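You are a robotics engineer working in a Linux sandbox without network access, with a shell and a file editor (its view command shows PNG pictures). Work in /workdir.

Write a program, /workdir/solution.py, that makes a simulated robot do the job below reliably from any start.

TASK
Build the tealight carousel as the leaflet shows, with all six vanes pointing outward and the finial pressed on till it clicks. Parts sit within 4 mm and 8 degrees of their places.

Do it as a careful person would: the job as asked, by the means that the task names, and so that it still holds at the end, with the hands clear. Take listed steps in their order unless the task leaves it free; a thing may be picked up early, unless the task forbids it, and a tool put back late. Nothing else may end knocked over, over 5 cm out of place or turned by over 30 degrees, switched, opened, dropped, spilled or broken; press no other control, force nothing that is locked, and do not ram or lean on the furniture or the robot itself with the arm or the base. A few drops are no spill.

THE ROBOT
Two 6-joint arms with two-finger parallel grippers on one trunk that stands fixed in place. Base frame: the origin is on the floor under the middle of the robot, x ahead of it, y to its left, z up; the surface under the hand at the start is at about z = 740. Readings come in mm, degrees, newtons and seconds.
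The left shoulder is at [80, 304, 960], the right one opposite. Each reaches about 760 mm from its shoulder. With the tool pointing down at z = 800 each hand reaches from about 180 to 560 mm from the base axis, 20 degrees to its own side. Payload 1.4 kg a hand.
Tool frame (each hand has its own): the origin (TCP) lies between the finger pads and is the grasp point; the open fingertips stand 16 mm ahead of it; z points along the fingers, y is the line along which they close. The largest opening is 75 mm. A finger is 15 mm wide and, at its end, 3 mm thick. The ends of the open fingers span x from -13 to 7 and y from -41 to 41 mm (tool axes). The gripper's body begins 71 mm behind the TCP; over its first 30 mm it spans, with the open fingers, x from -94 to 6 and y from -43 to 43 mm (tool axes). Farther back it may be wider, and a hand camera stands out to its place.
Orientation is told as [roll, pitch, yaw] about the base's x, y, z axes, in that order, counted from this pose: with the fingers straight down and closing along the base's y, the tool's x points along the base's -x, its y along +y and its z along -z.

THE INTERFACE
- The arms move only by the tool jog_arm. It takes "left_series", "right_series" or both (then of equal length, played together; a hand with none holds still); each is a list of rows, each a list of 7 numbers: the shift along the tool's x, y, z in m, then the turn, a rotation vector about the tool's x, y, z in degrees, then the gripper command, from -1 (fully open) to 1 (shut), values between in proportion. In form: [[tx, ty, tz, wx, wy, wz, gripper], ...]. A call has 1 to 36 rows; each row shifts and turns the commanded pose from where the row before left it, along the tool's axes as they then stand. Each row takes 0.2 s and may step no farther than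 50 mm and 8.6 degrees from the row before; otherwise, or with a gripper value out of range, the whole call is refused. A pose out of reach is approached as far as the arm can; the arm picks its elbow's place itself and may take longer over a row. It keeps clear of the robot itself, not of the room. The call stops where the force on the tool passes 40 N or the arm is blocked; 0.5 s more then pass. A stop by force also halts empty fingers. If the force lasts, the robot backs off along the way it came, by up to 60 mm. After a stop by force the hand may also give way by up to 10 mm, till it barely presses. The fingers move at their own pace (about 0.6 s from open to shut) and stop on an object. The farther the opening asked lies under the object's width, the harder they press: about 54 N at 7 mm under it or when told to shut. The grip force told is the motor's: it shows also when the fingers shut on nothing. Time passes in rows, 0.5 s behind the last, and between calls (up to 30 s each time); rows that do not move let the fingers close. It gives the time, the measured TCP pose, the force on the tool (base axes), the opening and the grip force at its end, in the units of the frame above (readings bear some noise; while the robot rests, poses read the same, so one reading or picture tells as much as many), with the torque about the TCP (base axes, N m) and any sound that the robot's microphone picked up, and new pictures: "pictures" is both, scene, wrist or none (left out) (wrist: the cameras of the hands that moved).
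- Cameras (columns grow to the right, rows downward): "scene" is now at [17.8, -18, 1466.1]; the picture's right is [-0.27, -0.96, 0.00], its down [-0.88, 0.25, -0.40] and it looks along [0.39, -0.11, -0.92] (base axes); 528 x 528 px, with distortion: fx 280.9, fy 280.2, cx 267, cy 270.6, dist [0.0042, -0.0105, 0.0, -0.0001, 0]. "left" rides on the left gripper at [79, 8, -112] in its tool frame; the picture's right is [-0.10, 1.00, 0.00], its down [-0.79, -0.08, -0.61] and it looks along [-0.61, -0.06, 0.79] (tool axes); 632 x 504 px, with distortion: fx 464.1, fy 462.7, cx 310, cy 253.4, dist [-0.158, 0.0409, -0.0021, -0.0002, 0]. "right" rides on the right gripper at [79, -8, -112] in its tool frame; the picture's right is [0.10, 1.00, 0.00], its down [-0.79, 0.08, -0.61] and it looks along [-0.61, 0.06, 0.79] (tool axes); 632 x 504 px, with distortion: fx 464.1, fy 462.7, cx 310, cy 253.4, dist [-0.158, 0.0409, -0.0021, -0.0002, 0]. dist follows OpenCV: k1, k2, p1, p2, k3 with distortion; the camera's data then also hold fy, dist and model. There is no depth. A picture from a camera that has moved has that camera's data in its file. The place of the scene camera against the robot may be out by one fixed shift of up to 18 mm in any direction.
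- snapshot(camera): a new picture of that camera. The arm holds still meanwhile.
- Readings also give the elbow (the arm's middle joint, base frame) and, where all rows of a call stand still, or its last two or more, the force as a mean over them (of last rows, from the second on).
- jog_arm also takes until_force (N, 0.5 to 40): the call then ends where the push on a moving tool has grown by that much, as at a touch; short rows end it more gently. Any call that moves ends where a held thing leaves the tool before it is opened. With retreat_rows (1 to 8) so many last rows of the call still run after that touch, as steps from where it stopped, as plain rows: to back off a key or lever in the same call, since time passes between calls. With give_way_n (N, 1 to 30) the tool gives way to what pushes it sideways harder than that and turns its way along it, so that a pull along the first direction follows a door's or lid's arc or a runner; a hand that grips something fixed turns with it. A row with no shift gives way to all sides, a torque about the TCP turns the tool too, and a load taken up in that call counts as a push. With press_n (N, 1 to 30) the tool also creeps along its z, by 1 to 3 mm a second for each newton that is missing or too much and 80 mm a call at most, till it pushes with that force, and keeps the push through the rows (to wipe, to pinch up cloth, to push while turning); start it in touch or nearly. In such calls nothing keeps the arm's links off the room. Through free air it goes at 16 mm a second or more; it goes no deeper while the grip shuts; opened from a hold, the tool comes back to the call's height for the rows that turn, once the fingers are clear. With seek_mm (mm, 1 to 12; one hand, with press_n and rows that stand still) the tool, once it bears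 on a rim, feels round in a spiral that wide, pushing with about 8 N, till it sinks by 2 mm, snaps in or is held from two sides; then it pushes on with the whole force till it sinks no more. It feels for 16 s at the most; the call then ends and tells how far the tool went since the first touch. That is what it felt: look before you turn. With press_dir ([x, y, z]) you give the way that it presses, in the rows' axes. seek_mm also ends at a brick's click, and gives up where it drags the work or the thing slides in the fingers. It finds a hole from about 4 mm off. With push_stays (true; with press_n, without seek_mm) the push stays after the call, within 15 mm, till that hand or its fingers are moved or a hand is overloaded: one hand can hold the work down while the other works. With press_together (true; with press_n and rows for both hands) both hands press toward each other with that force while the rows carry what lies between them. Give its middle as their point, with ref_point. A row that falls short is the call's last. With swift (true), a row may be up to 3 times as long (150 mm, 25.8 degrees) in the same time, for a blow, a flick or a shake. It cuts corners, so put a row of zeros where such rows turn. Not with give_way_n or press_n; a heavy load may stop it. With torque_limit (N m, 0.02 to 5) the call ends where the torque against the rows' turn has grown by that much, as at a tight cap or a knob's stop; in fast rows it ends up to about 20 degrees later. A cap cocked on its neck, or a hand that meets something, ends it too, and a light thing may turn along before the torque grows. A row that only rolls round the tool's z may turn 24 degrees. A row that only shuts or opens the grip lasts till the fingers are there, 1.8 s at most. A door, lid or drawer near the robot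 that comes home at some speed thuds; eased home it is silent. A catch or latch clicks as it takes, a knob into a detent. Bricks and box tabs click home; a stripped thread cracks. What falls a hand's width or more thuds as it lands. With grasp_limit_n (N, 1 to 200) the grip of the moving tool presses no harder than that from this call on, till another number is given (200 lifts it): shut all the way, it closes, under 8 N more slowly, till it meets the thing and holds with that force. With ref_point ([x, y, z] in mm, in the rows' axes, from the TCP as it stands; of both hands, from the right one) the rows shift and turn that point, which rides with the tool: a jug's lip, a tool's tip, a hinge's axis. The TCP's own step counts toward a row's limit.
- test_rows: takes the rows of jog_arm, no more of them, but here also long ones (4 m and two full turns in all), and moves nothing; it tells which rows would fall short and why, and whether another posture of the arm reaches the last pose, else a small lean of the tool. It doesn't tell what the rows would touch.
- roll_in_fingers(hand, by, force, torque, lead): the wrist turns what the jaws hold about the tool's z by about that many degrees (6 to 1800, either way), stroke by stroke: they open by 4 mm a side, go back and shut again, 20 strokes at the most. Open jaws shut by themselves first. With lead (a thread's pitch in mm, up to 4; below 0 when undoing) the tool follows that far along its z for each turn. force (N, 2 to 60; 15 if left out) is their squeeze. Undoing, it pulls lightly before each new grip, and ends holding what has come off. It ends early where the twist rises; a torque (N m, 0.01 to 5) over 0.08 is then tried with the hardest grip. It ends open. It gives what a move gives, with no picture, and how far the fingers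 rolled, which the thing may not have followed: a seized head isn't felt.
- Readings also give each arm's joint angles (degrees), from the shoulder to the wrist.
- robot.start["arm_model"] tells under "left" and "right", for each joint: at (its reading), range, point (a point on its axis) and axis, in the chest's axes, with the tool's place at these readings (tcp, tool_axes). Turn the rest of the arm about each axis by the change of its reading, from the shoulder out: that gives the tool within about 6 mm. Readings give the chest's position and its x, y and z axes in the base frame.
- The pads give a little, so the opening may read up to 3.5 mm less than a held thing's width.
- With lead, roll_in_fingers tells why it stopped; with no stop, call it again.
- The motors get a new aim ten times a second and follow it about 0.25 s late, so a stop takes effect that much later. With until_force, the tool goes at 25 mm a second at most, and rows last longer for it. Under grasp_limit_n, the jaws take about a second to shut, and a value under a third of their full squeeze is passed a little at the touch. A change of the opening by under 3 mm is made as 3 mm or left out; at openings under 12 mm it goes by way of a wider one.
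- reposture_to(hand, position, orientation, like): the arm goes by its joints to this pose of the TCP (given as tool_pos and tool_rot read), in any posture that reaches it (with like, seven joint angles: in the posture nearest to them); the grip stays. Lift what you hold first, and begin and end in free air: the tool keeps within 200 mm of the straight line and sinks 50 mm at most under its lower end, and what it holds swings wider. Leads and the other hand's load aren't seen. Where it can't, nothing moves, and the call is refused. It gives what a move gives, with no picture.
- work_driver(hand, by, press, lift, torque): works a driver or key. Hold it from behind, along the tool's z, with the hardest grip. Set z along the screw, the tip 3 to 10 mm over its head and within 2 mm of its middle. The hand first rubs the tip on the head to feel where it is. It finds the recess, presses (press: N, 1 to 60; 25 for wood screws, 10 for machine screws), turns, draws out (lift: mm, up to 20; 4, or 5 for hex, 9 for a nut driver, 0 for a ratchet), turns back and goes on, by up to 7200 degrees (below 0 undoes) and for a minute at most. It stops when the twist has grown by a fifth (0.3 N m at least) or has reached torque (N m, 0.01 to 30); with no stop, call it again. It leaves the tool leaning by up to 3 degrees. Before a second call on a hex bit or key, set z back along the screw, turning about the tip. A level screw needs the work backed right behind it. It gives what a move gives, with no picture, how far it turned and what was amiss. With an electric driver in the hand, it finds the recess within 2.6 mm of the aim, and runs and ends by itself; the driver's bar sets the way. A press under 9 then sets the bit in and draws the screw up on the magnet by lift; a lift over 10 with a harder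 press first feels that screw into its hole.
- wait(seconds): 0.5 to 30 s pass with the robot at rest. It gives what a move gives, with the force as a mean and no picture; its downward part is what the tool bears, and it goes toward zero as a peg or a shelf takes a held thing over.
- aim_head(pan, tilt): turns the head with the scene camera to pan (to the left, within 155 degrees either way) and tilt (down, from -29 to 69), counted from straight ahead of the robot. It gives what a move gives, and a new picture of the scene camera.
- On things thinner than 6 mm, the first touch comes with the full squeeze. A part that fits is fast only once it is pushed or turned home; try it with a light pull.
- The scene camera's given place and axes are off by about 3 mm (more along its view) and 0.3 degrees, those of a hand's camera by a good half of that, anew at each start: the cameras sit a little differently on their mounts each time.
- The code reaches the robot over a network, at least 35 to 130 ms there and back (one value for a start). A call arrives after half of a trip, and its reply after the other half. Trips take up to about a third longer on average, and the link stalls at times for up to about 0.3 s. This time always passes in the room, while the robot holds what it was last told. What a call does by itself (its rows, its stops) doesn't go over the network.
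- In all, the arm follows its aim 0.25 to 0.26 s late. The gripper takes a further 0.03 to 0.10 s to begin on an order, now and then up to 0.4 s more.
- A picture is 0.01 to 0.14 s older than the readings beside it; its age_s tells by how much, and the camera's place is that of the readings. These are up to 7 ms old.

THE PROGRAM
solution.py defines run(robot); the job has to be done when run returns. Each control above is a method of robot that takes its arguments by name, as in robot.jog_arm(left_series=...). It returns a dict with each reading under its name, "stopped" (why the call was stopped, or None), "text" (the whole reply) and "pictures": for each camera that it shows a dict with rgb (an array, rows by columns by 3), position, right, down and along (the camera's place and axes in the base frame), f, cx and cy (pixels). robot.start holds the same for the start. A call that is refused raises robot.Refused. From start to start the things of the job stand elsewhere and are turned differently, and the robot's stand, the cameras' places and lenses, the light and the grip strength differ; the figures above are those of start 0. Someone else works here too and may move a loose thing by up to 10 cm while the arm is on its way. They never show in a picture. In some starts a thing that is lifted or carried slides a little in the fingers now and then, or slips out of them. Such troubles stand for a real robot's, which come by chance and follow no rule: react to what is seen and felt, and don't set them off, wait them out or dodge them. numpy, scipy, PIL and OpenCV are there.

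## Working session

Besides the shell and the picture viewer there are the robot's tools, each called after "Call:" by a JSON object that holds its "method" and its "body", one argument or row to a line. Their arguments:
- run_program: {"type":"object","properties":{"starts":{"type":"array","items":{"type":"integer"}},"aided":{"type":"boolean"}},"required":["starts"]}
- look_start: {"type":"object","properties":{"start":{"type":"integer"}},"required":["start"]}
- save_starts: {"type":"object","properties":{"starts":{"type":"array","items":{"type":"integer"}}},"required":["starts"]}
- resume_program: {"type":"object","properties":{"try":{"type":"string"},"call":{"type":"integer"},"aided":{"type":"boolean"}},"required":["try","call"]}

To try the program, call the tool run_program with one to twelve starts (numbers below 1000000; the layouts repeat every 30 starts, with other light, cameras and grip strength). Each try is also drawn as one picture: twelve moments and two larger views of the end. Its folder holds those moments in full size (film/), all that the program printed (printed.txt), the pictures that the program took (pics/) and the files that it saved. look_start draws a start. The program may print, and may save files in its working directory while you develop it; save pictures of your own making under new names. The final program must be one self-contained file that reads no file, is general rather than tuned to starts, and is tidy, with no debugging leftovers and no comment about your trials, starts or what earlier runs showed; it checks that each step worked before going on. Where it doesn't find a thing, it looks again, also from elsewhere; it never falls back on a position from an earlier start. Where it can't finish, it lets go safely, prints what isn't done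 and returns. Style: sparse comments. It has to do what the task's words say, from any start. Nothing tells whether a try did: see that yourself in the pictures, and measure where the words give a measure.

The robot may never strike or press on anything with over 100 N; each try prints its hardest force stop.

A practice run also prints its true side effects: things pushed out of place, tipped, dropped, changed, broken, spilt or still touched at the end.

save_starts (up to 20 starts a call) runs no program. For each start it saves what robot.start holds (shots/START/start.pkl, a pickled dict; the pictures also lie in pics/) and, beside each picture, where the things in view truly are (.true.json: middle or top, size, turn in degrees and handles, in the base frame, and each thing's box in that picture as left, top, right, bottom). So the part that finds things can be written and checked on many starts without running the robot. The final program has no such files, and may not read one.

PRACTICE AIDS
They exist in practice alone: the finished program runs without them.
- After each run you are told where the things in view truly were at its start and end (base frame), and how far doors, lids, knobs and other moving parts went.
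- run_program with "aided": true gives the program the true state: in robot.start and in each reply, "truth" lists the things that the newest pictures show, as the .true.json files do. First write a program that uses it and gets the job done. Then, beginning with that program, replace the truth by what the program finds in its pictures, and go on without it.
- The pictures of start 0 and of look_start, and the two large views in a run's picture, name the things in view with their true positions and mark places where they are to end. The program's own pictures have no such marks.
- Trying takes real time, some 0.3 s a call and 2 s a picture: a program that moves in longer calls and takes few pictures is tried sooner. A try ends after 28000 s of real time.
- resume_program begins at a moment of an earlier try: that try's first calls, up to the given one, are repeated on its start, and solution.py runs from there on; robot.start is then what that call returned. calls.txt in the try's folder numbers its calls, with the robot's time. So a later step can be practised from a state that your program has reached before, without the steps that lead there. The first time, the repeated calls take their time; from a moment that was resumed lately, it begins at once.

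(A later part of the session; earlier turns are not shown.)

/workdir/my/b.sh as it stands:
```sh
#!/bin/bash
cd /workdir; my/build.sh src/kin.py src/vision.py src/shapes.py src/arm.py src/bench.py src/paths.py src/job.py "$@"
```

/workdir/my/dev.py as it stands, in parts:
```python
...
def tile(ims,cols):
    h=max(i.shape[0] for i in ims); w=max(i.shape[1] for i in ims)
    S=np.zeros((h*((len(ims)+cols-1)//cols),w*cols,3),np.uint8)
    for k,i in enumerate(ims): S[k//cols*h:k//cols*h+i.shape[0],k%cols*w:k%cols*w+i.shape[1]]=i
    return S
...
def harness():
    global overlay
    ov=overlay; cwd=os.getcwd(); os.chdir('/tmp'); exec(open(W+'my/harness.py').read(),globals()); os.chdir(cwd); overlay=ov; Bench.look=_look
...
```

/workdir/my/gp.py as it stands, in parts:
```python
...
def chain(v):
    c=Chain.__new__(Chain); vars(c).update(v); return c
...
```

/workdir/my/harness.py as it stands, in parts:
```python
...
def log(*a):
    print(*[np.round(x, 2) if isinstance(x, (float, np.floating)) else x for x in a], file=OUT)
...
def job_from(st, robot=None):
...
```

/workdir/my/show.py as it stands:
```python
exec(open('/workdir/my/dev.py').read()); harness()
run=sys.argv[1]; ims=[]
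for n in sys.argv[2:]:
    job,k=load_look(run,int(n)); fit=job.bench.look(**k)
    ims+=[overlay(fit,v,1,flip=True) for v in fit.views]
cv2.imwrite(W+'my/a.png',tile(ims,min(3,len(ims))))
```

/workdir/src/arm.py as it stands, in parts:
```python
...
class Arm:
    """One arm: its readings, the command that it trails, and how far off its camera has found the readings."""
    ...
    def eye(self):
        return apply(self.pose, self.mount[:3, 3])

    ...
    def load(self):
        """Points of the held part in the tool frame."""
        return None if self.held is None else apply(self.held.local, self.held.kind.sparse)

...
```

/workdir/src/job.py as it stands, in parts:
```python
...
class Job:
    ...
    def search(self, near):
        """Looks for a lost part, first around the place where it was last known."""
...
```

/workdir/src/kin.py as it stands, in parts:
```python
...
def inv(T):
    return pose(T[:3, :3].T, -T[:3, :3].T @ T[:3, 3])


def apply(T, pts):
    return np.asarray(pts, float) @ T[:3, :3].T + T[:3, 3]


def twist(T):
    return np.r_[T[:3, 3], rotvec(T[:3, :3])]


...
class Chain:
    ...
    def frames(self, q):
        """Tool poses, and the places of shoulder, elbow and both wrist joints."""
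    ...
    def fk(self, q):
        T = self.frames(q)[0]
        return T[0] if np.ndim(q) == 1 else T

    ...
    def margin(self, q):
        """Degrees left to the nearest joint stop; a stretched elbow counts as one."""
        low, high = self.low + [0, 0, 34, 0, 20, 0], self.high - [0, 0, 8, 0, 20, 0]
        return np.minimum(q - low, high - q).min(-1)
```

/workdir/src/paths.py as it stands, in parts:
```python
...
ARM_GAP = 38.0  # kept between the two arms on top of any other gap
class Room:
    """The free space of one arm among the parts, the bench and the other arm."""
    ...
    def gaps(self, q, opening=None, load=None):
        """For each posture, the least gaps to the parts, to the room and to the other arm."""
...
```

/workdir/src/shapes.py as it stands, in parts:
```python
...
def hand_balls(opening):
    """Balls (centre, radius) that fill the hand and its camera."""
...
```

```bash
cd /workdir; cat > my/armgap.py <<'E'
exec(open('/workdir/my/dev.py').read()); harness()
for run,n in [('043_start110',649),('043_start110',663),('043_start110',730),('043_start110',734),('043_start110',738),('043_start110',745),('043_start23',29),('043_start23',35),('043_start72',593),('031_start50',75),('028_start80',77)]:
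    try: job=job_from(pickle.load(open(W+f'runs/{run}/state_{n}.pkl','rb')))
    except Exception as e: print(run,n,e); continue
    L,R=job.arms
    out=[]
    for a in (L,R):
        T,j=a.chain.frames(a.q); own=hand_balls(a.opening)
        along=np.linspace(0,1,6)[:,None]
        links=np.concatenate([j[0,0]+along*(j[0,1]-j[0,0]),j[0,1]+along*(j[0,2]-j[0,1]),j[0,3:]])
        out.append((np.vstack([links,apply(T[0],own[:,:3])]),np.r_[np.full(13,46.),own[:,3]],own))
    D=cdist(out[0][0],out[1][0])-out[0][1][:,None]-out[1][1][None]
    def name(k,o): return f'link{k}' if k<13 else str(o[2][k-13].round(0))
    print(run,n,'qL',L.q.round(0),'qR',R.q.round(0),'op',round(L.opening),round(R.opening),'true gap',Room(job.bench,L).gaps(L.q)[0,2]+ARM_GAP)
    for f in np.argsort(D.ravel())[:3]:
        i,k=np.unravel_index(f,D.shape); print('    ',round(D[i,k],1),'L',name(i,out[0]),'R',name(k,out[1]))
E
python3 my/armgap.py; sed -n 515,545p runs/043_start110/out.txt | cut -c1-200; ls runs/043_start110 | head -5; python3 - <<'E'
import pickle
s=pickle.load(open('/workdir/shots/0/start.pkl','rb'))
print(s['arm_model']['right'])
E
```

```text
043_start110 649 qL [-76.  51.  57.  40.  71. -31.] qR [-10.  31. 107.  39.  88. -10.] op 75 12 true gap 88.38021098998382
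     31.1 L link12 R link2
     38.1 L link12 R link3
     38.5 L [-28. -47. -77.  13.] R link1
043_start110 663 qL [-76.  51.  57.  40.  71. -31.] qR [-10.  31. 107.  39.  88. -10.] op 75 12 true gap 88.11381099264281
     30.8 L link12 R link2
     37.5 L link12 R link3
     37.9 L [ -44.    0. -125.   40.] R link2
043_start110 730 qL [-76.  51.  57.  40.  70. -31.] qR [-10.  31. 107.  39.  88. -10.] op 75 12 true gap 87.7421274923895
     30.7 L link12 R link2
     37.3 L link12 R link3
     38.1 L [ -44.    0. -125.   40.] R link2
043_start110 734 qL [-76.  51.  57.  40.  71. -31.] qR [-10.  28. 105.  45.  88. -10.] op 75 12 true gap 73.02052557481854
     31.4 L link12 R link2
     38.8 L link12 R link3
     39.3 L [-28. -47. -77.  13.] R link1
043_start110 738 qL [-76.  51.  57.  40.  70. -31.] qR [-10.  28. 105.  45.  88. -10.] op 75 12 true gap 73.0950244898664
     31.2 L link12 R link2
     38.6 L link12 R link3
     39.0 L [-28. -47. -77.  13.] R link1
043_start110 745 qL [-76.  51.  57.  40.  71. -31.] qR [-10.  28. 105.  45.  88. -10.] op 75 12 true gap 74.77611192189674
     31.2 L link12 R link2
     38.5 L link12 R link3
     38.7 L [-28. -47. -77.  13.] R link1
043_start23 29 qL [-70.  32.  90.  30.  59. -39.] qR [20. 51. 63. 48. 90.  1.] op 75 36 true gap 70.984807797949
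     51.1 L link12 R link4
     54.7 L link12 R link3
     59.9 L [-84. -47. -77.  13.] R link4
043_start23 35 qL [-68.  34.  91.  23.  64. -41.] qR [19. 51. 63. 49. 89. -9.] op 75 36 true gap 72.0217392054806
     53.7 L link12 R link4
     59.0 L link12 R link3
     66.9 L link12 R link5
043_start72 593 qL [-74.  39.  59.  51. 100. -20.] qR [ -6.  29. 104.  36.  89.  -5.] op 75 12 true gap 73.58867035772488
     3.6 L [-84. -47. -77.  13.] R link3
     12.8 L [-70. -47. -77.  13.] R link3
     16.2 L [-84. -32. -77.  13.] R link3
031_start50 75 qL [-66.  60.  51.  29.  70. -22.] qR [ -7.  59.  57.  65.  92. -96.] op 75 25 true gap 62.14787096605434
     47.2 L link12 R link4
     47.8 L link12 R link3
     60.1 L [ -44.    0. -125.   40.] R link4
028_start80 77 qL [-33.  65.  48.  38. 137.  52.] qR [ 60.  28. 114.  10.  86.  -5.] op 75 37 true gap 64.03128495364572
     64.0 L link7 R link12
     68.2 L link8 R link12
     70.9 L link7 R link11
 GRASP vane right 0.0 -1.14 [628 t=1481]
  look 631 r 856/967 d=6.4mm,0.9° 0.6s
  look 633 r 732/812 d=0.5mm,0.1° 0.3s
      reach [-0.4  -0.57  0.09]
  look 635 r 622/722 d=0.5mm,0.1° 0.3s
    opening 12.0 [0.65 0.38 0.42] 
  look 638 r 774/836 d=0.5mm,0.2° held 0.85/55 [ 0.1 -0.1  1.7 -0.1 -0.5  0.1] 0.8s
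  look 642 r 782/901 d=5.8mm,0.4° l 1192/1270 d=5.5mm,0.9° held 0.74/156 [ 0.5 -0.3 -1.1 -0.2  0.3 -0.8] 3.6s
    hover off [ 2.63 -6.55 43.49] tilt [-0.51  0.55] yaw -0.5 2 
      reach [-0.54 -0.76  0.25]
  look 645 r 734/857 d=0.5mm,0.2° l 1196/1268 d=0.2mm,0.1° held 0.79/141 [ 0.1 -0.  -0.1 -0.1 -0.1  0. ] 0.6s
    poised 15.6 off [ 0.78  1.34 21.56] tilt [0.04 0.37] yaw 0.1 [ 0.   0.  15.6] 
    tap [-0.26 -1.13 -1.96] [-0.4  0.5  0.4] 
  look 648 r 684/786 d=0.7mm,0.1° l 1158/1229 d=0.0mm,0.1° held 0.79/145 [ 0.   0.  -0.  -0.2  0.  -0. ] 2.4s
    seen 15.6 off [-0.04 -0.4  13.68] tilt [-0.24  0.22] yaw 0.2 [ 0.   0.  15.6] 
  text 649 right hand out of reach, approached as far as the arm can: row 4 (row 4: the arm would meet the other arm; short by 3.0 mm and 0.0 degrees)
 TROUBLE the right arm was stopped: out of reach [649 t=1535]
  look 654 r 833/964 d=0.7mm,0.1° l 1190/1260 d=0.3mm,0.0° held 0.82/158 [ 0.  -0.  -0.   0.   0.1 -0. ] 0.6s
    hover off [-3.72 -0.32 41.49] tilt [ 0.77 -0.21] yaw 0.0 2 
      reach [ 5.42 -0.4   5.9 ]
      reach [0.26 0.41 1.67]
      reach [0.24 0.67 0.53]
  look 659 r 727/842 d=0.6mm,0.1° l 1162/1232 d=0.1mm,0.0° held 0.76/146 [ 0.1 -0.  -0.   0.  -0.1 -0. ] 0.6s
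    poised 15.6 off [ 0.33 -0.85 20.92] tilt [ 0.16 -0.12] yaw 0.1 [ 0.   0.  15.6] 
    tap [ 0.17  0.19 -2.59] [-1.   0.4  0.5] 
  look 662 r 683/788 d=0.6mm,0.1° l 1139/1215 d=0.1mm,0.1° held 0.81/144 [-0.  -0.  -0.1 -0.1  0.  -0.1] 2.1s
    seen 15.6 off [-0.09 -0.47 13.2 ] tilt [ 0.11 -0.14] yaw -0.1 [ 0.   0.  15.6] 
  text 663 right hand out of reach, approached as far as the arm can: row 2 (row 2: the arm would meet the other arm; short by 4.0 mm and 0.0 degrees)
 TROUBLE the right arm was stopped: out of reach [663 t=1564]
  look 668 r 833/969 d=0.3mm,0.0° l 1175/1251 d=0.1mm,0.1° held 0.78/156 [-0.  -0.  -0.1  0.   0.1 -0.1] 0.6s
    hover off [-2.02 -0.5  42.64] tilt [ 0.38 -0.15] yaw -0.3 2 
calls.txt
film
film.png
look_10.pkl
look_101.pkl
{'at': [-13.72, -1.43, 0.0, 100.26, 81.09, 89.92, -14.96], 'range': [[-148.0, 173.0], [-88.0, 118.0], [0.0, 0.0], [2.0, 175.0], [-88.0, 88.0], [2.0, 178.0], [-118.0, 118.0]], 'point': [[60.0, -300.0, -40.9], [79.4, -304.7, 0.0], [79.4, -304.7, 0.0], [73.0, -303.2, 263.9], [317.1, -362.8, 285.6], [355.6, -372.2, 211.7], [317.3, -362.8, 176.3]], 'axis': [[0.0, 0.0, 1.0], [0.2372, 0.9715, 0.0], [0.0, 0.0, 0.0], [0.2372, 0.9715, 0.0], [0.2372, 0.9715, 0.0], [-0.9715, 0.2372, -0.0015], [0.0018, 0.001, -1.0]], 'slides': [False, False, False, False, False, False, False], 'tcp': [273.6, -363.6, 45.2], 'tool_axes': [[-0.9998, -0.0216, -0.0018], [-0.0216, 0.9998, 0.001], [0.0018, 0.001, -1.0]]}
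```

```bash
cd /workdir; cat > my/pairs.py <<'E'
import glob,pickle,random,numpy as np
random.seed(1)
fs=glob.glob('/workdir/runs/043_*/look_*.pkl'); random.shuffle(fs); out=[]
for f in fs[:1200]:
    st=pickle.load(open(f,'rb'))
    if len(st['pictures'])==2 or random.random()<0.25: out.append([a['q'] for a in st['arms']])
np.save('/workdir/my/pairs.npy',np.array(out)); print(len(out))
E
python3 my/pairs.py
cat > my/probe.py <<'E'
import re
def run(robot):
    arms=[Arm(robot,s) for s in ('left','right')]
    P=np.load('/workdir/my/pairs.npy'); rnd=np.random.default_rng(int(os.getcwd().split('start')[-1])); res=[]
    def row(a,b): 
        s=twist(inv(a)@b); return [*map(float,s[:3]/1000),*map(float,np.degrees(s[3:])),-1.0]
    t0=time.time()
    while len(res)<260 and time.time()-t0<1500:
        q=P[rnd.integers(len(P))]+rnd.normal(0,5,(2,6)); k=rnd.integers(2)
        if min(a.chain.margin(x) for a,x in zip(arms,q))<3: continue
        way=-1 if k==0 else 1
        Q=np.tile(q,(34,1,1)); Q[:,k,0]+=way*np.linspace(-15,25,34)
        series={}
        for i,a in enumerate(arms):
            T=[a.read,*a.chain.fk(Q[:,i])]
            series[a.side+'_series']=[row(x,y) for x,y in zip(T,T[1:])]
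        try: r=robot.test_rows(**series)
        except robot.Refused as e: log('refused',e); continue
        res.append((Q,k,r['text']))
        if len(res)<6: log(r['text'])
    pickle.dump(res,open('probe.pkl','wb')); print(len(res),time.time()-t0)
E
my/b.sh my/harness.py my/probe.py
```

```text
876
```

Call:
{"method": "run_program", "body": {
  "starts": [0,1],
  "aided": true
}}

```text
start 0: the program ran to its end; ended at 31 s after 260 calls; force stops 0; side effects: none; picture: runs/044_start0/film.png
truly, at the start (base frame, mm): carousel base middle [479.0, -201.0, 763.0], turned -87.0 degrees; tree turntable middle [482.0, 130.0, 871.0], turned -87.0 degrees; tealight middle [330.0, -43.0, 757.0], turned -87.0 degrees; tealight middle [327.0, 28.0, 757.0], turned -87.0 degrees; tealight middle [402.0, -40.0, 757.0], turned -87.0 degrees; tealight middle [398.0, 32.0, 757.0], turned -87.0 degrees; turned post middle [328.0, 102.0, 836.0], turned -87.0 degrees; turned post middle [325.0, 161.0, 836.0], turned -87.0 degrees; top beam middle [617.0, -454.0, 765.0], turned -87.0 degrees; spoked hub middle [519.0, -4.0, 767.0], turned -77.0 degrees; fan vane middle [375.0, -387.0, 769.0], turned 3.0 degrees; fan vane middle [379.0, -467.0, 769.0], turned 3.0 degrees; fan vane middle [383.0, -546.0, 769.0], turned 3.0 degrees; fan vane middle [499.0, -380.0, 769.0], turned 3.0 degrees; fan vane middle [504.0, -460.0, 769.0], turned 3.0 degrees; fan vane middle [508.0, -540.0, 769.0], turned 3.0 degrees
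truly, at the end (base frame, mm): carousel base middle [479.0, -201.0, 763.0], turned -87.0 degrees; tree turntable middle [482.0, 130.0, 871.0], turned -87.0 degrees; tealight middle [330.0, -43.0, 757.0], turned -87.0 degrees; tealight middle [327.0, 28.0, 757.0], turned -87.0 degrees; tealight middle [402.0, -40.0, 757.0], turned -87.0 degrees; tealight middle [398.0, 32.0, 757.0], turned -87.0 degrees; turned post middle [328.0, 102.0, 836.0], turned -87.0 degrees; turned post middle [325.0, 161.0, 836.0], turned -87.0 degrees; top beam middle [617.0, -454.0, 765.0], turned -87.0 degrees; spoked hub middle [519.0, -4.0, 767.0], turned -77.0 degrees; fan vane middle [375.0, -387.0, 769.0], turned 3.0 degrees; fan vane middle [379.0, -467.0, 769.0], turned 3.0 degrees; fan vane middle [383.0, -546.0, 769.0], turned 3.0 degrees; fan vane middle [499.0, -380.0, 769.0], turned 3.0 degrees; fan vane middle [504.0, -460.0, 769.0], turned 3.0 degrees; fan vane middle [508.0, -540.0, 769.0], turned 3.0 degrees
260 61.77071762084961

start 1: the program ran to its end; ended at 32 s after 260 calls; force stops 0; side effects: none; picture: runs/044_start1/film.png
truly, at the start (base frame, mm): carousel base middle [466.0, -201.0, 763.0], turned -91.0 degrees; tree turntable middle [491.0, 128.0, 871.0], turned -91.0 degrees; tealight middle [329.0, -34.0, 757.0], turned -91.0 degrees; tealight middle [330.0, 38.0, 757.0], turned -91.0 degrees; tealight middle [401.0, -35.0, 757.0], turned -91.0 degrees; tealight middle [402.0, 37.0, 757.0], turned -91.0 degrees; turned post middle [336.0, 111.0, 836.0], turned -91.0 degrees; turned post middle [337.0, 171.0, 836.0], turned -91.0 degrees; top beam middle [586.0, -463.0, 765.0], turned -91.0 degrees; spoked hub middle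 [519.0, -7.0, 767.0], turned -81.0 degrees; fan vane middle [349.0, -379.0, 769.0], turned -1.0 degrees; fan vane middle [348.0, -459.0, 769.0], turned -1.0 degrees; fan vane middle [346.0, -539.0, 769.0], turned -1.0 degrees; fan vane middle [474.0, -381.0, 769.0], turned -1.0 degrees; fan vane middle [473.0, -461.0, 769.0], turned -1.0 degrees; fan vane middle [471.0, -541.0, 769.0], turned -1.0 degrees
truly, at the end (base frame, mm): carousel base middle [466.0, -201.0, 763.0], turned -91.0 degrees; tree turntable middle [491.0, 128.0, 871.0], turned -91.0 degrees; tealight middle [329.0, -34.0, 757.0], turned -91.0 degrees; tealight middle [330.0, 38.0, 757.0], turned -91.0 degrees; tealight middle [401.0, -35.0, 757.0], turned -91.0 degrees; tealight middle [402.0, 37.0, 757.0], turned -91.0 degrees; turned post middle [336.0, 111.0, 836.0], turned -91.0 degrees; turned post middle [337.0, 171.0, 836.0], turned -91.0 degrees; top beam middle [586.0, -463.0, 765.0], turned -91.0 degrees; spoked hub middle [519.0, -7.0, 767.0], turned -81.0 degrees; fan vane middle [349.0, -379.0, 769.0], turned -1.0 degrees; fan vane middle [348.0, -459.0, 769.0], turned -1.0 degrees; fan vane middle [346.0, -539.0, 769.0], turned -1.0 degrees; fan vane middle [474.0, -381.0, 769.0], turned -1.0 degrees; fan vane middle [473.0, -461.0, 769.0], turned -1.0 degrees; fan vane middle [471.0, -541.0, 769.0], turned -1.0 degrees
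260 60.0314576625824
```

```bash
cd /workdir; cut -c1-900 runs/044_start0/out.txt | head -20
```

```text
every row is in reach
every row is in reach
right hand would fall short: row 26, 27, 28, 29, 30, 31, 32, 33, 34 (row 26: the arm would meet the other arm; short by 7.0 mm and 1.0 degrees; another posture of the arm reaches the last pose)
every row is in reach
every row is in reach
```

```bash
cd /workdir; cat > my/fitgap.py <<'E'
exec(open('/workdir/my/dev.py').read()); harness()
import re
job=job_from(pickle.load(open(W+'runs/043_start23/state_29.pkl','rb')))
for a in job.arms: a.offsets=np.zeros(6); a.error=np.eye(4)
res=sum([pickle.load(open(W+f'runs/044_start{s}/probe.pkl','rb')) for s in (0,1)],[])
hit=[]; free=[]
for Q,k,text in res:
    m=re.search(r'\(row (\d+): the arm would meet the other arm',text)
    if text.startswith('every'): free+=list(Q[::3])
    elif m and len(re.findall('would fall short',text))==1:
        n=int(m[1])
        if n>2: hit.append(Q[n-1]); free+=list(Q[:n-1][::-3])
hit=np.array(hit); free=np.array(free); print(len(hit),len(free))
def pts(a,q):
    T,j=a.chain.frames(q); own=hand_balls(75); al=np.linspace(0,1,6)[:,None]
    links=np.concatenate([j[:,0:1]+al[:-1]*(j[:,1:2]-j[:,0:1]),j[:,1:2]+al*(j[:,2:3]-j[:,1:2]),j[:,3:]],1)
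    c=own[:,:3]@T[:,:3,:3].transpose(0,2,1)+T[:,None,:3,3]
    return np.concatenate([links,c],1),np.r_[np.full(12,46.),own[:,3]]
own=hand_balls(75)
names=['up']*5+['elb']+['fore']*4+['w1','w2']+['cam']*3+['body']+['fing' if b[2]>-70 else 'plate' for b in own[4:]]
def gaps(Q):
    (a,r),(b,s)=pts(job.arms[0],Q[:,0]),pts(job.arms[1],Q[:,1])
    D=np.linalg.norm(a[:,:,None]-b[:,None],axis=3)-r[:,None]-s
    return D
Dh=gaps(hit); g=Dh.reshape(len(hit),-1)
import collections
by=collections.defaultdict(list)
for d in Dh:
    i,k=np.unravel_index(d.argmin(),d.shape); by[tuple(sorted((names[i],names[k])))].append(d.min())
for k,v in sorted(by.items(),key=lambda x:-len(x[1])): print(k,len(v),np.percentile(v,[0,25,50,75,100]).round(0))
pickle.dump((hit,free),open(W+'my/boundary.pkl','wb'))
E
python3 my/fitgap.py
```

```text
223 5001
('fing', 'plate') 45 [-16. -13. -10.   4.  37.]
('plate', 'w2') 29 [-21. -13.  -9.   2.  25.]
('body', 'plate') 26 [-40. -26. -21. -12.  15.]
('fore', 'plate') 21 [-10.   2.  16.  34.  51.]
('plate', 'plate') 17 [-22. -21. -17.  -4.  34.]
('cam', 'fing') 16 [-29. -19.  -8.   3.  40.]
('cam', 'plate') 16 [-38. -34.  -5.   6.  29.]
('plate', 'w1') 12 [-1.  4.  7. 14. 20.]
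('plate', 'up') 10 [-20.  -8.  10.  25.  55.]
('fing', 'w2') 9 [-14.  -4.  10.  24.  50.]
('body', 'fing') 7 [-15. -14.  -8.  -3.  33.]
('fing', 'w1') 4 [ 1. 12. 19. 28. 42.]
('up', 'w2') 3 [34. 34. 35. 41. 47.]
('body', 'cam') 2 [-43. -35. -28. -21. -13.]
('fore', 'w2') 2 [25. 27. 28. 29. 30.]
('elb', 'plate') 2 [45. 45. 45. 45. 46.]
('cam', 'w2') 2 [22. 25. 29. 33. 37.]
```

```bash
cd /workdir; cat > my/fitgap2.py <<'E'
exec(open('/workdir/my/dev.py').read()); harness()
job=job_from(pickle.load(open(W+'runs/043_start23/state_29.pkl','rb')))
for a in job.arms: a.offsets=np.zeros(6); a.error=np.eye(4)
hit,free=pickle.load(open(W+'my/boundary.pkl','rb'))
print(job.arms[0].chain.wrist, job.arms[0].chain.links)
def pts(a,q):
    T,j=a.chain.frames(q); al=np.linspace(0,1,8)[:,None]
    loc=np.array([(0,0,z) for z in (0,-35,-70,-105,-140)]+[(-44,0,z) for z in (-70,-100,-131)]+[(79,0,-112)],float)
    c=loc@T[:,:3,:3].transpose(0,2,1)+T[:,None,:3,3]
    return np.concatenate([j[:,0:1]+al[:-1]*(j[:,1:2]-j[:,0:1]),j[:,1:2]+al*(j[:,2:3]-j[:,1:2]),j[:,3:],c],1)
names=[f'up{k}' for k in range(7)]+[f'fo{k}' for k in range(8)]+['w2']+[f'ax{k}' for k in range(5)]+[f'bd{k}' for k in range(3)]+['cam']
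def D(Q): return np.linalg.norm(pts(job.arms[0],Q[:,0])[:,:,None]-pts(job.arms[1],Q[:,1])[:,None],axis=3)
Dh,Df=D(hit),D(free)
lo=Df.min(0); lo=np.minimum(lo,lo.T)
np.set_printoptions(linewidth=250,precision=0)
print('     ',' '.join(f'{n:>4}' for n in names))
for n,r in zip(names,lo): print(f'{n:>5}',' '.join(f'{x:4.0f}' for x in np.minimum(r,999)))
# radii by LP-like fit
from scipy.optimize import minimize
def loss(r):
    gh=(Dh-r[:,None]-r).reshape(len(Dh),-1).min(1); gf=(Dn-r[:,None]-r).reshape(len(Dn),-1).min(1)
    return np.sum(np.maximum(gh,0)**1.5)+np.sum(np.maximum(-gf,0)**1.5)
Dn=Df[Df.reshape(len(Df),-1).min(1)<170][::2]
r=minimize(loss,np.full(len(names),45.),method='Powell',options=dict(maxfev=6000)).x
print(dict(zip(names,r.round(0))),loss(r)); gh=(Dh-r[:,None]-r).reshape(len(Dh),-1).min(1); print(np.percentile(gh,[0,5,25,50,75,95,100]))
E
python3 my/fitgap2.py
```

```text
[ -44.01   -0.   -166.3 ] [ 19.97 +40.9j    0.03+263.97j -60.1 +245.j     0.03 +74.j  ]
       up0  up1  up2  up3  up4  up5  up6  fo0  fo1  fo2  fo3  fo4  fo5  fo6  fo7   w2  ax0  ax1  ax2  ax3  ax4  bd0  bd1  bd2  cam
  up0  562  549  522  492  463  434  407  382  350  318  288  260  233  210  190  150  145  140  141  148  138  138  149  150  122
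  up1  549  538  511  483  456  431  408  383  350  317  284  253  223  196  171  123  130  121  121  129  117  133  139  127  115
  up2  522  511  501  473  445  417  392  368  344  316  283  251  219  188  159  102  125  111  108  114  105  116  112  103  121
  up3  492  483  473  465  436  406  378  352  326  302  274  242  212  184  154   93  131  114  106  110  106  109   94   88  137
  up4  463  456  445  436  430  399  368  340  312  285  261  232  200  171  144   99  135  128  118  117  120  100   89   88  161
  up5  434  431  417  406  399  394  362  331  301  273  247  224  195  165  137  117  130  151  139  135  140  105   99  103  189
  up6  407  408  392  378  368  362  360  327  296  266  238  213  191  167  140  140  127  148  163  160  161  122  121  128  219
  fo0  382  383  368  352  340  331  327  326  295  264  235  208  184  162  130  143  135  151  161  171  173  128  139  143  237
  fo1  350  350  344  326  312  301  296  295  294  261  230  200  173  149  123  131  133  141  144  155  173  106  118  136  227
  fo2  318  317  316  302  285  273  266  264  261  264  231  198  168  140  116  125  120  130  136  147  165   94  107  125  215
  fo3  288  284  283  274  261  247  238  235  230  231  237  203  171  140  113  121  116  123  137  147  163   94  106  121  192
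  fo4  260  253  251  242  232  224  213  208  200  198  203  214  181  149  120  116  109  114  130  148  159  100  107  119  174
  fo5  233  223  219  212  200  195  191  184  173  168  171  181  197  166  137  123   88   95  114  139  162   92  105  120  161
  fo6  210  196  188  184  171  165  167  162  149  140  140  149  166  175  147  132   79   88  108  135  155   82  110  122  138
  fo7  190  171  159  154  144  137  140  130  123  116  113  120  137  147  147  124   85   95  114  140  136   88  108  112  119
   w2  150  123  102   93   99  117  140  143  131  125  121  116  123  132  124  117   65   96  104   97   95   78   89  100   58
  ax0  145  130  125  131  135  130  127  135  133  120  116  109   88   79   85   65   11   32   45   60   45   26   52   63   22
  ax1  140  121  111  114  128  151  148  151  141  130  123  114   95   88   95   96   32   32   57   74   63   38   60   88   23
  ax2  141  121  108  106  118  139  163  161  144  136  137  130  114  108  114  104   45   57   70   81   84   48   60   81   11
  ax3  148  129  114  110  117  135  160  171  155  147  147  148  139  135  140   97   60   74   81   94   94   44   57   74   28
  ax4  138  117  105  106  120  140  161  173  173  165  163  159  162  155  136   95   45   63   84   94  115   41   56   74   47
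  bd0  138  133  116  109  100  105  122  128  106   94   94  100   92   82   88   78   26   38   48   44   41   28   44   71   13
  bd1  149  139  112   94   89   99  121  139  118  107  106  107  105  110  108   89   52   60   60   57   56   44   58   75   16
  bd2  150  127  103   88   88  103  128  143  136  125  121  119  120  122  112  100   63   88   81   74   74   71   75   86   33
  cam  122  115  121  137  161  189  219  237  227  215  192  174  161  138  119   58   22   23   11   28   47   13   16   33   93
{'up0': np.float64(45.0), 'up1': np.float64(45.0), 'up2': np.float64(77.0), 'up3': np.float64(45.0), 'up4': np.float64(45.0), 'up5': np.float64(45.0), 'up6': np.float64(45.0), 'fo0': np.float64(45.0), 'fo1': np.float64(45.0), 'fo2': np.float64(84.0), 'fo3': np.float64(45.0), 'fo4': np.float64(45.0), 'fo5': np.float64(32.0), 'fo6': np.float64(45.0), 'fo7': np.float64(78.0), 'w2': np.float64(45.0), 'ax0': np.float64(-23.0), 'ax1': np.float64(41.0), 'ax2': np.float64(10.0), 'ax3': np.float64(38.0), 'ax4': np.float64(-16.0), 'bd0': np.float64(-32.0), 'bd1': np.float64(29.0), 'bd2': np.float64(62.0), 'cam': np.float64(-13.0)} 9347.512386809074
[-55. -32. -18.  -9.   4.  32.  60.]
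```

```bash
cd /workdir; ls runs/043_start110/film; python3 -c "
import cv2,glob
f=sorted(glob.glob('runs/043_start110/film/*'))
print(cv2.imread(f[-1]).shape)"
```

```text
00_0s.png
01_51s.png
02_114s.png
03_169s.png
04_277s.png
05_394s.png
06_610s.png
07_854s.png
08_1062s.png
09_1254s.png
10_1552s.png
11_1735s.png
(400, 640, 3)
```

View /workdir/runs/043_start110/film.png

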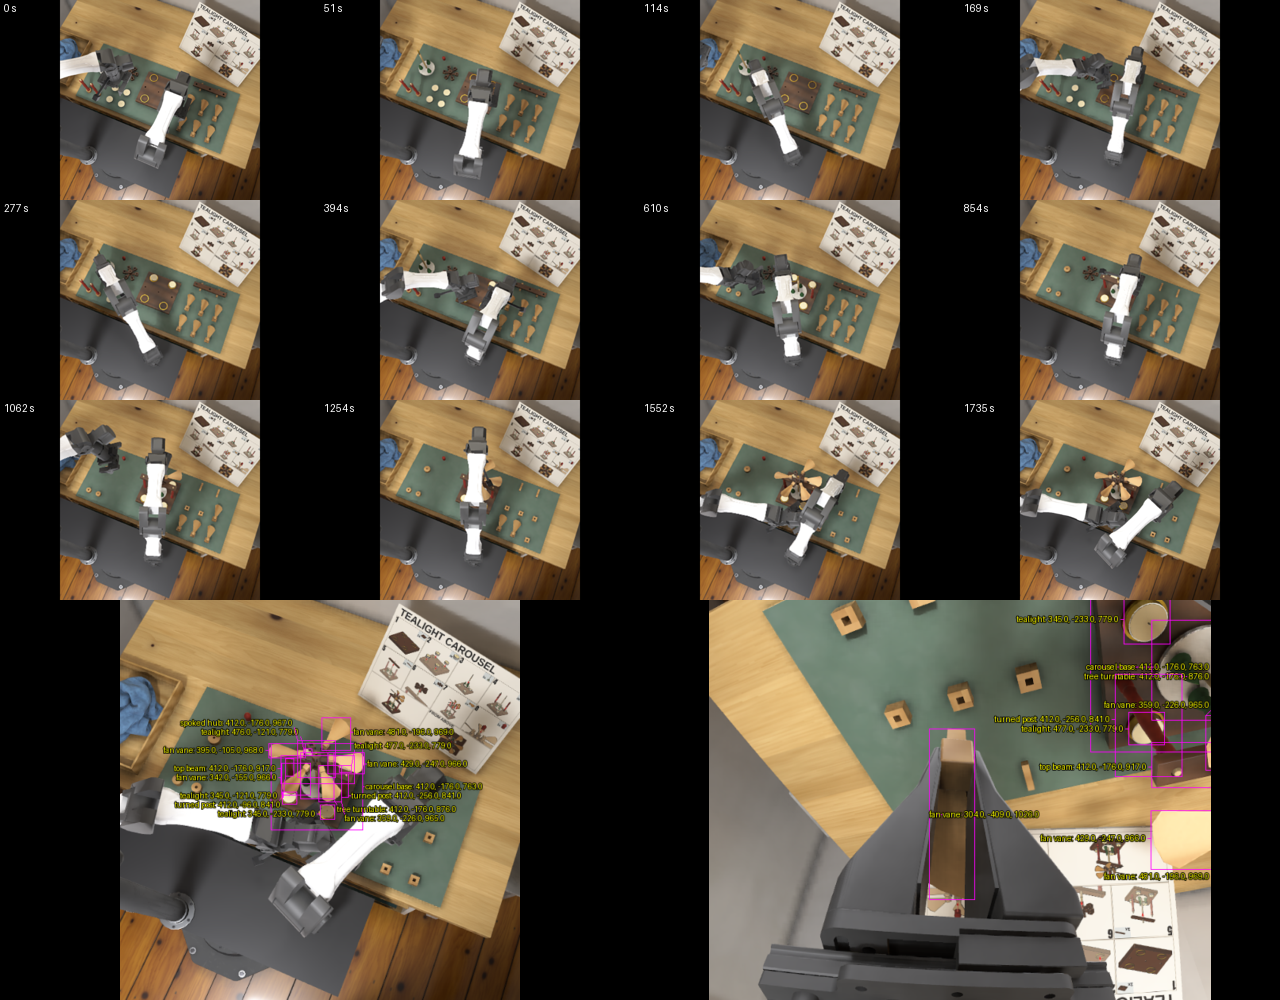

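```bash
cd /workdir; for d in runs/02[5-9]_* runs/030_* runs/043_*; do awk -v d=$d '/^STEP/{s=$2; on=1} /GRASP/{g=$0} on && /found/{print d, s, g, $0}' $d/out.txt 2>/dev/null | cut -c1-200 | head -3; done
```

```text
runs/027_start13 finding        found base [ 520. -197.] [  0.98 538.     0.94   0.79   0.89]
runs/027_start13 finding        found hub [571.  -3.] [  0.91 310.     0.87   0.76   1.  ]
runs/027_start13 finding        found post [385. 172.] [ 0.98 86.    0.89  0.81  0.83]
runs/027_start19 finding        found base [463. -61.] [  0.99 534.     0.97   0.77   0.98]
runs/027_start19 finding        found beam [ 602. -313.] [  0.95 184.     0.76   0.84   0.93]
runs/027_start19 finding        found post [336. 254.] [ 0.96 52.    0.96  0.86  1.  ]
runs/027_start20 finding        found base [ 420. -160.] [  1.   645.     0.99   0.75   0.99]
runs/027_start20 finding        found hub [461.  30.] [  0.93 246.     0.92   0.79   0.71]
runs/027_start20 finding        found post [270. 138.] [ 0.98 51.    0.94  0.85  1.  ]
runs/027_start24 finding        found base [ 511. -169.] [  0.99 501.     0.97   0.78   0.92]
runs/027_start24 finding        found hub [557.  33.] [  0.96 299.     0.93   0.72   1.  ]
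runs/027_start24 finding        found post [363. 199.] [  0.93 130.     0.72   0.83   1.  ]
runs/028_start19 finding        found base [477. -46.] [  0.99 532.     0.98   0.77   0.98]
runs/028_start19 finding        found beam [ 605. -310.] [  0.94 177.     0.71   0.84   0.93]
runs/028_start19 finding        found post [343. 259.] [ 1.   52.    1.    0.84  1.  ]
runs/028_start20 finding        found base [ 428. -167.] [  0.98 659.     0.96   0.76   0.98]
runs/028_start20 finding        found hub [471.  22.] [  0.93 357.     0.88   0.76   1.  ]
runs/028_start20 finding        found beam [ 543. -439.] [  0.97 178.     0.8    0.84   0.75]
runs/028_start4 finding        found base [ 443. -136.] [  0.96 567.     0.9    0.77   0.99]
runs/028_start4 finding        found hub [508.  64.] [  0.91 219.     0.89   0.78   0.73]
runs/028_start4 finding        found beam [ 590. -372.] [  0.79 151.     0.76   0.84   1.  ]
runs/028_start50 finding        found base [ 421. -161.] [  1.   655.     0.99   0.75   0.99]
runs/028_start50 finding        found hub [465.  29.] [  0.98 240.     0.96   0.77   0.72]
runs/028_start50 finding        found beam [ 546. -413.] [  0.98 111.     0.95   0.83   1.  ]
runs/028_start80 finding        found base [ 421. -181.] [  0.92 219.     0.89   0.72   0.83]
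runs/028_start80 finding        found turntable [432. 155.] [  0.9  375.     0.86   0.66   1.  ]
runs/028_start80 finding        found hub [468.  19.] [  0.93 238.     0.88   0.75   0.63]
runs/028_start9 finding        found base [ 520. -195.] [  0.99 539.     0.98   0.79   0.92]
runs/028_start9 finding        found hub [577.   0.] [  0.97 301.     0.96   0.71   1.  ]
runs/028_start9 finding        found post [392. 115.] [ 1.   61.    1.    0.87  0.58]
runs/029_start10 finding        found base [ 496. -209.] [  0.91 383.     0.86   0.7    0.97]
runs/029_start10 finding        found turntable [485. 133.] [  0.92 329.     0.87   0.62   1.  ]
runs/029_start10 finding        found hub [516. -10.] [  0.97 193.     0.95   0.78   0.59]
runs/029_start11 finding        found base [ 476. -173.] [  0.99 575.     0.99   0.78   0.95]
runs/029_start11 finding        found hub [497.  25.] [  0.95 328.     0.94   0.81   0.99]
runs/029_start11 finding        found beam [ 621. -411.] [ 0.95 87.    0.85  0.82  1.  ]
runs/029_start12 finding        found base [ 443. -181.] [  1.   630.     0.99   0.76   0.99]
runs/029_start12 finding        found hub [518.  14.] [  0.96 319.     0.95   0.73   1.  ]
runs/029_start12 finding        found post [341. 208.] [  0.96 105.     0.71   0.87   1.  ]
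runs/029_start14 finding        found base [ 485. -184.] [  0.99 583.     0.99   0.78   0.95]
runs/029_start14 finding        found hub [517.  15.] [  0.96 325.     0.94   0.79   1.  ]
runs/029_start14 finding        found post [319. 176.] [  0.95 102.     0.83   0.87   1.  ]
runs/029_start22 finding        found base [ 506. -173.] [  0.99 513.     0.97   0.78   0.94]
runs/029_start22 finding        found hub [565.  25.] [  0.95 295.     0.95   0.75   1.  ]
runs/029_start22 finding        found post [378. 197.] [  0.91 127.     0.6    0.83   1.  ]
runs/029_start3 finding        found base [ 445. -207.] [  0.99 624.     0.98   0.77   0.99]
runs/029_start3 finding        found hub [504.  -6.] [  0.96 338.     0.93   0.76   1.  ]
runs/029_start3 finding        found post [312. 160.] [  0.95 100.     0.89   0.88   1.  ]
runs/029_start5 finding        found base [ 454. -217.] [  0.93 612.     0.86   0.76   0.98]
runs/029_start5 finding        found hub [521. -21.] [  0.92 333.     0.9    0.8    1.  ]
runs/029_start5 finding        found post [340. 160.] [  0.87 134.     0.58   0.83   1.  ]
runs/029_start6 finding        found base [ 470. -216.] [  0.99 628.     0.97   0.76   0.97]
runs/029_start6 finding        found hub [521. -14.] [  0.93 339.     0.92   0.78   1.  ]
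runs/029_start6 finding        found tealight [328. -41.] [ 0.82 78.    0.71  0.96  1.  ]
runs/029_start64 finding        found base [ 442. -136.] [  0.99 575.     0.98   0.79   0.99]
runs/029_start64 finding        found turntable [459. 199.] [ 0.61 99.    0.48  0.71  0.6 ]
runs/029_start64 finding        found hub [506.  67.] [  0.95 194.     0.93   0.78   0.69]
runs/029_start8 finding        found base [ 457. -186.] [  1.   611.     0.99   0.76   0.97]
runs/029_start8 finding        found hub [510.   4.] [  0.97 357.     0.96   0.77   1.  ]
runs/029_start8 finding        found post [325. 185.] [  0.93 111.     0.81   0.86   1.  ]
runs/030_start11 finding        found base [ 476. -172.] [  0.99 567.     0.98   0.78   0.95]
runs/030_start11 finding        found hub [495.  25.] [  0.95 320.     0.94   0.8    0.98]
runs/030_start11 finding        found post [299. 123.] [  0.94 118.     0.91   0.84   1.  ]
runs/030_start15 finding        found base [ 479. -192.] [  0.96 601.     0.91   0.77   0.95]
runs/030_start15 finding        found hub [507.   9.] [  0.93 345.     0.92   0.81   1.  ]
runs/030_start15 finding        found post [312. 180.] [ 0.97 79.    0.97  0.85  1.  ]
runs/030_start16 finding        found base [ 467. -209.] [  0.93 613.     0.88   0.77   0.97]
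runs/030_start16 finding        found hub [531. -14.] [  0.9  325.     0.88   0.8    1.  ]
runs/030_start16 finding        found post [346. 163.] [  0.92 130.     0.75   0.8    1.  ]
runs/030_start17 finding        found base [ 455. -222.] [  1.   616.     0.99   0.77   0.98]
runs/030_start17 finding        found hub [522. -25.] [  0.94 332.     0.92   0.79   1.  ]
runs/030_start17 finding        found post [344. 158.] [  0.91 142.     0.72   0.83   1.  ]
runs/030_start18 finding        found base [ 444. -191.] [  1.   613.     0.99   0.77   0.99]
runs/030_start18 finding        found hub [497.   7.] [  0.98 342.     0.97   0.73   1.  ]
runs/030_start18 finding        found post [301. 106.] [  0.93 148.     0.82   0.86   1.  ]
runs/030_start21 finding        found base [ 464. -207.] [  0.99 604.     0.98   0.76   0.97]
runs/030_start21 finding        found hub [514.  -5.] [  0.96 336.     0.95   0.78   1.  ]
runs/030_start21 finding        found post [324. 163.] [  0.92 124.     0.57   0.85   1.  ]
runs/030_start23 finding        found base [ 482. -204.] [  0.99 623.     0.97   0.76   0.96]
runs/030_start23 finding        found hub [531.  -7.] [  0.93 334.     0.92   0.8    1.  ]
runs/030_start23 finding        found post [346. 167.] [  0.9  134.     0.66   0.84   1.  ]
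runs/030_start25 finding        found base [ 480. -183.] [  1.   621.     0.99   0.76   0.94]
runs/030_start25 finding        found hub [515.   9.] [  0.97 331.     0.97   0.76   1.  ]
runs/030_start25 finding        found post [324. 179.] [  0.9  132.     0.68   0.85   1.  ]
runs/030_start26 finding        found base [ 442. -198.] [  1.   621.     1.     0.75   0.99]
runs/030_start26 finding        found hub [505.  -1.] [  0.96 340.     0.95   0.78   1.  ]
runs/030_start26 finding        found post [315. 169.] [ 1.   67.    1.    0.87  0.75]
runs/030_start28 finding        found base [ 457. -177.] [  1.   583.     0.99   0.77   0.99]
runs/030_start28 finding        found hub [518.  19.] [  0.95 315.     0.93   0.77   1.  ]
runs/030_start28 finding        found post [333. 196.] [  0.95 101.     0.77   0.87   1.  ]
runs/030_start29 finding        found base [ 467. -182.] [  1.   601.     0.99   0.74   0.97]
runs/030_start29 finding        found hub [499.  10.] [  0.97 346.     0.96   0.76   1.  ]
runs/030_start29 finding        found post [307. 183.] [ 1.   56.    1.    0.87  0.99]
runs/030_start8 finding        found base [ 457. -186.] [  1.   613.     0.99   0.76   0.97]
runs/030_start8 finding        found hub [507.   1.] [  0.97 346.     0.95   0.76   1.  ]
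runs/030_start8 finding        found post [321. 113.] [  0.94 141.     0.88   0.84   1.  ]
runs/043_start28 finial  GRASP finial right 25.0 39.84 [685 t=1630]       found finial [443.  53.] [ 1.   54.    1.    0.93  1.  ]
runs/043_start69 vanes  GRASP vane right 40.0 0.69 [348 t=821]       found vane [ 615. -416.] [  0.64 114.     0.41   0.58   0.64]
runs/043_start69 vanes  GRASP vane right 40.0 0.55 [394 t=933]       found vane [ 380. -452.] [  1.   122.     1.     0.85   0.97]
runs/043_start72 tealight  GRASP tealight right 20.0 51.2 [12 t=32]       found tealight [328.   3.] [ 0.84 92.    0.79  0.97  1.  ]
runs/043_start73 finial  GRASP finial right 30.0 43.95 [654 t=1632]       found finial [369.  11.] [ 0.96 27.    0.93  0.89  1.  ]
runs/043_start79 vanes  GRASP vane right 15.0 0.88 [541 t=1315]       found vane [ 330. -307.] [  0.84 218.     0.79   0.89   0.77]
runs/043_start79 finial  GRASP finial left 45.0 -9.94 [791 t=1882]       found finial [568. 294.] [ 1.   25.    1.    0.93  1.  ]
runs/043_start94 finial  GRASP finial left 25.0 -19.95 [703 t=1681]       found finial [554.  65.] [ 1.   38.    1.    0.87  1.  ]
```

```bash
cd /workdir; python3 my/show.py 043_start23 14 17 19 28
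```

```text
(no output)
```

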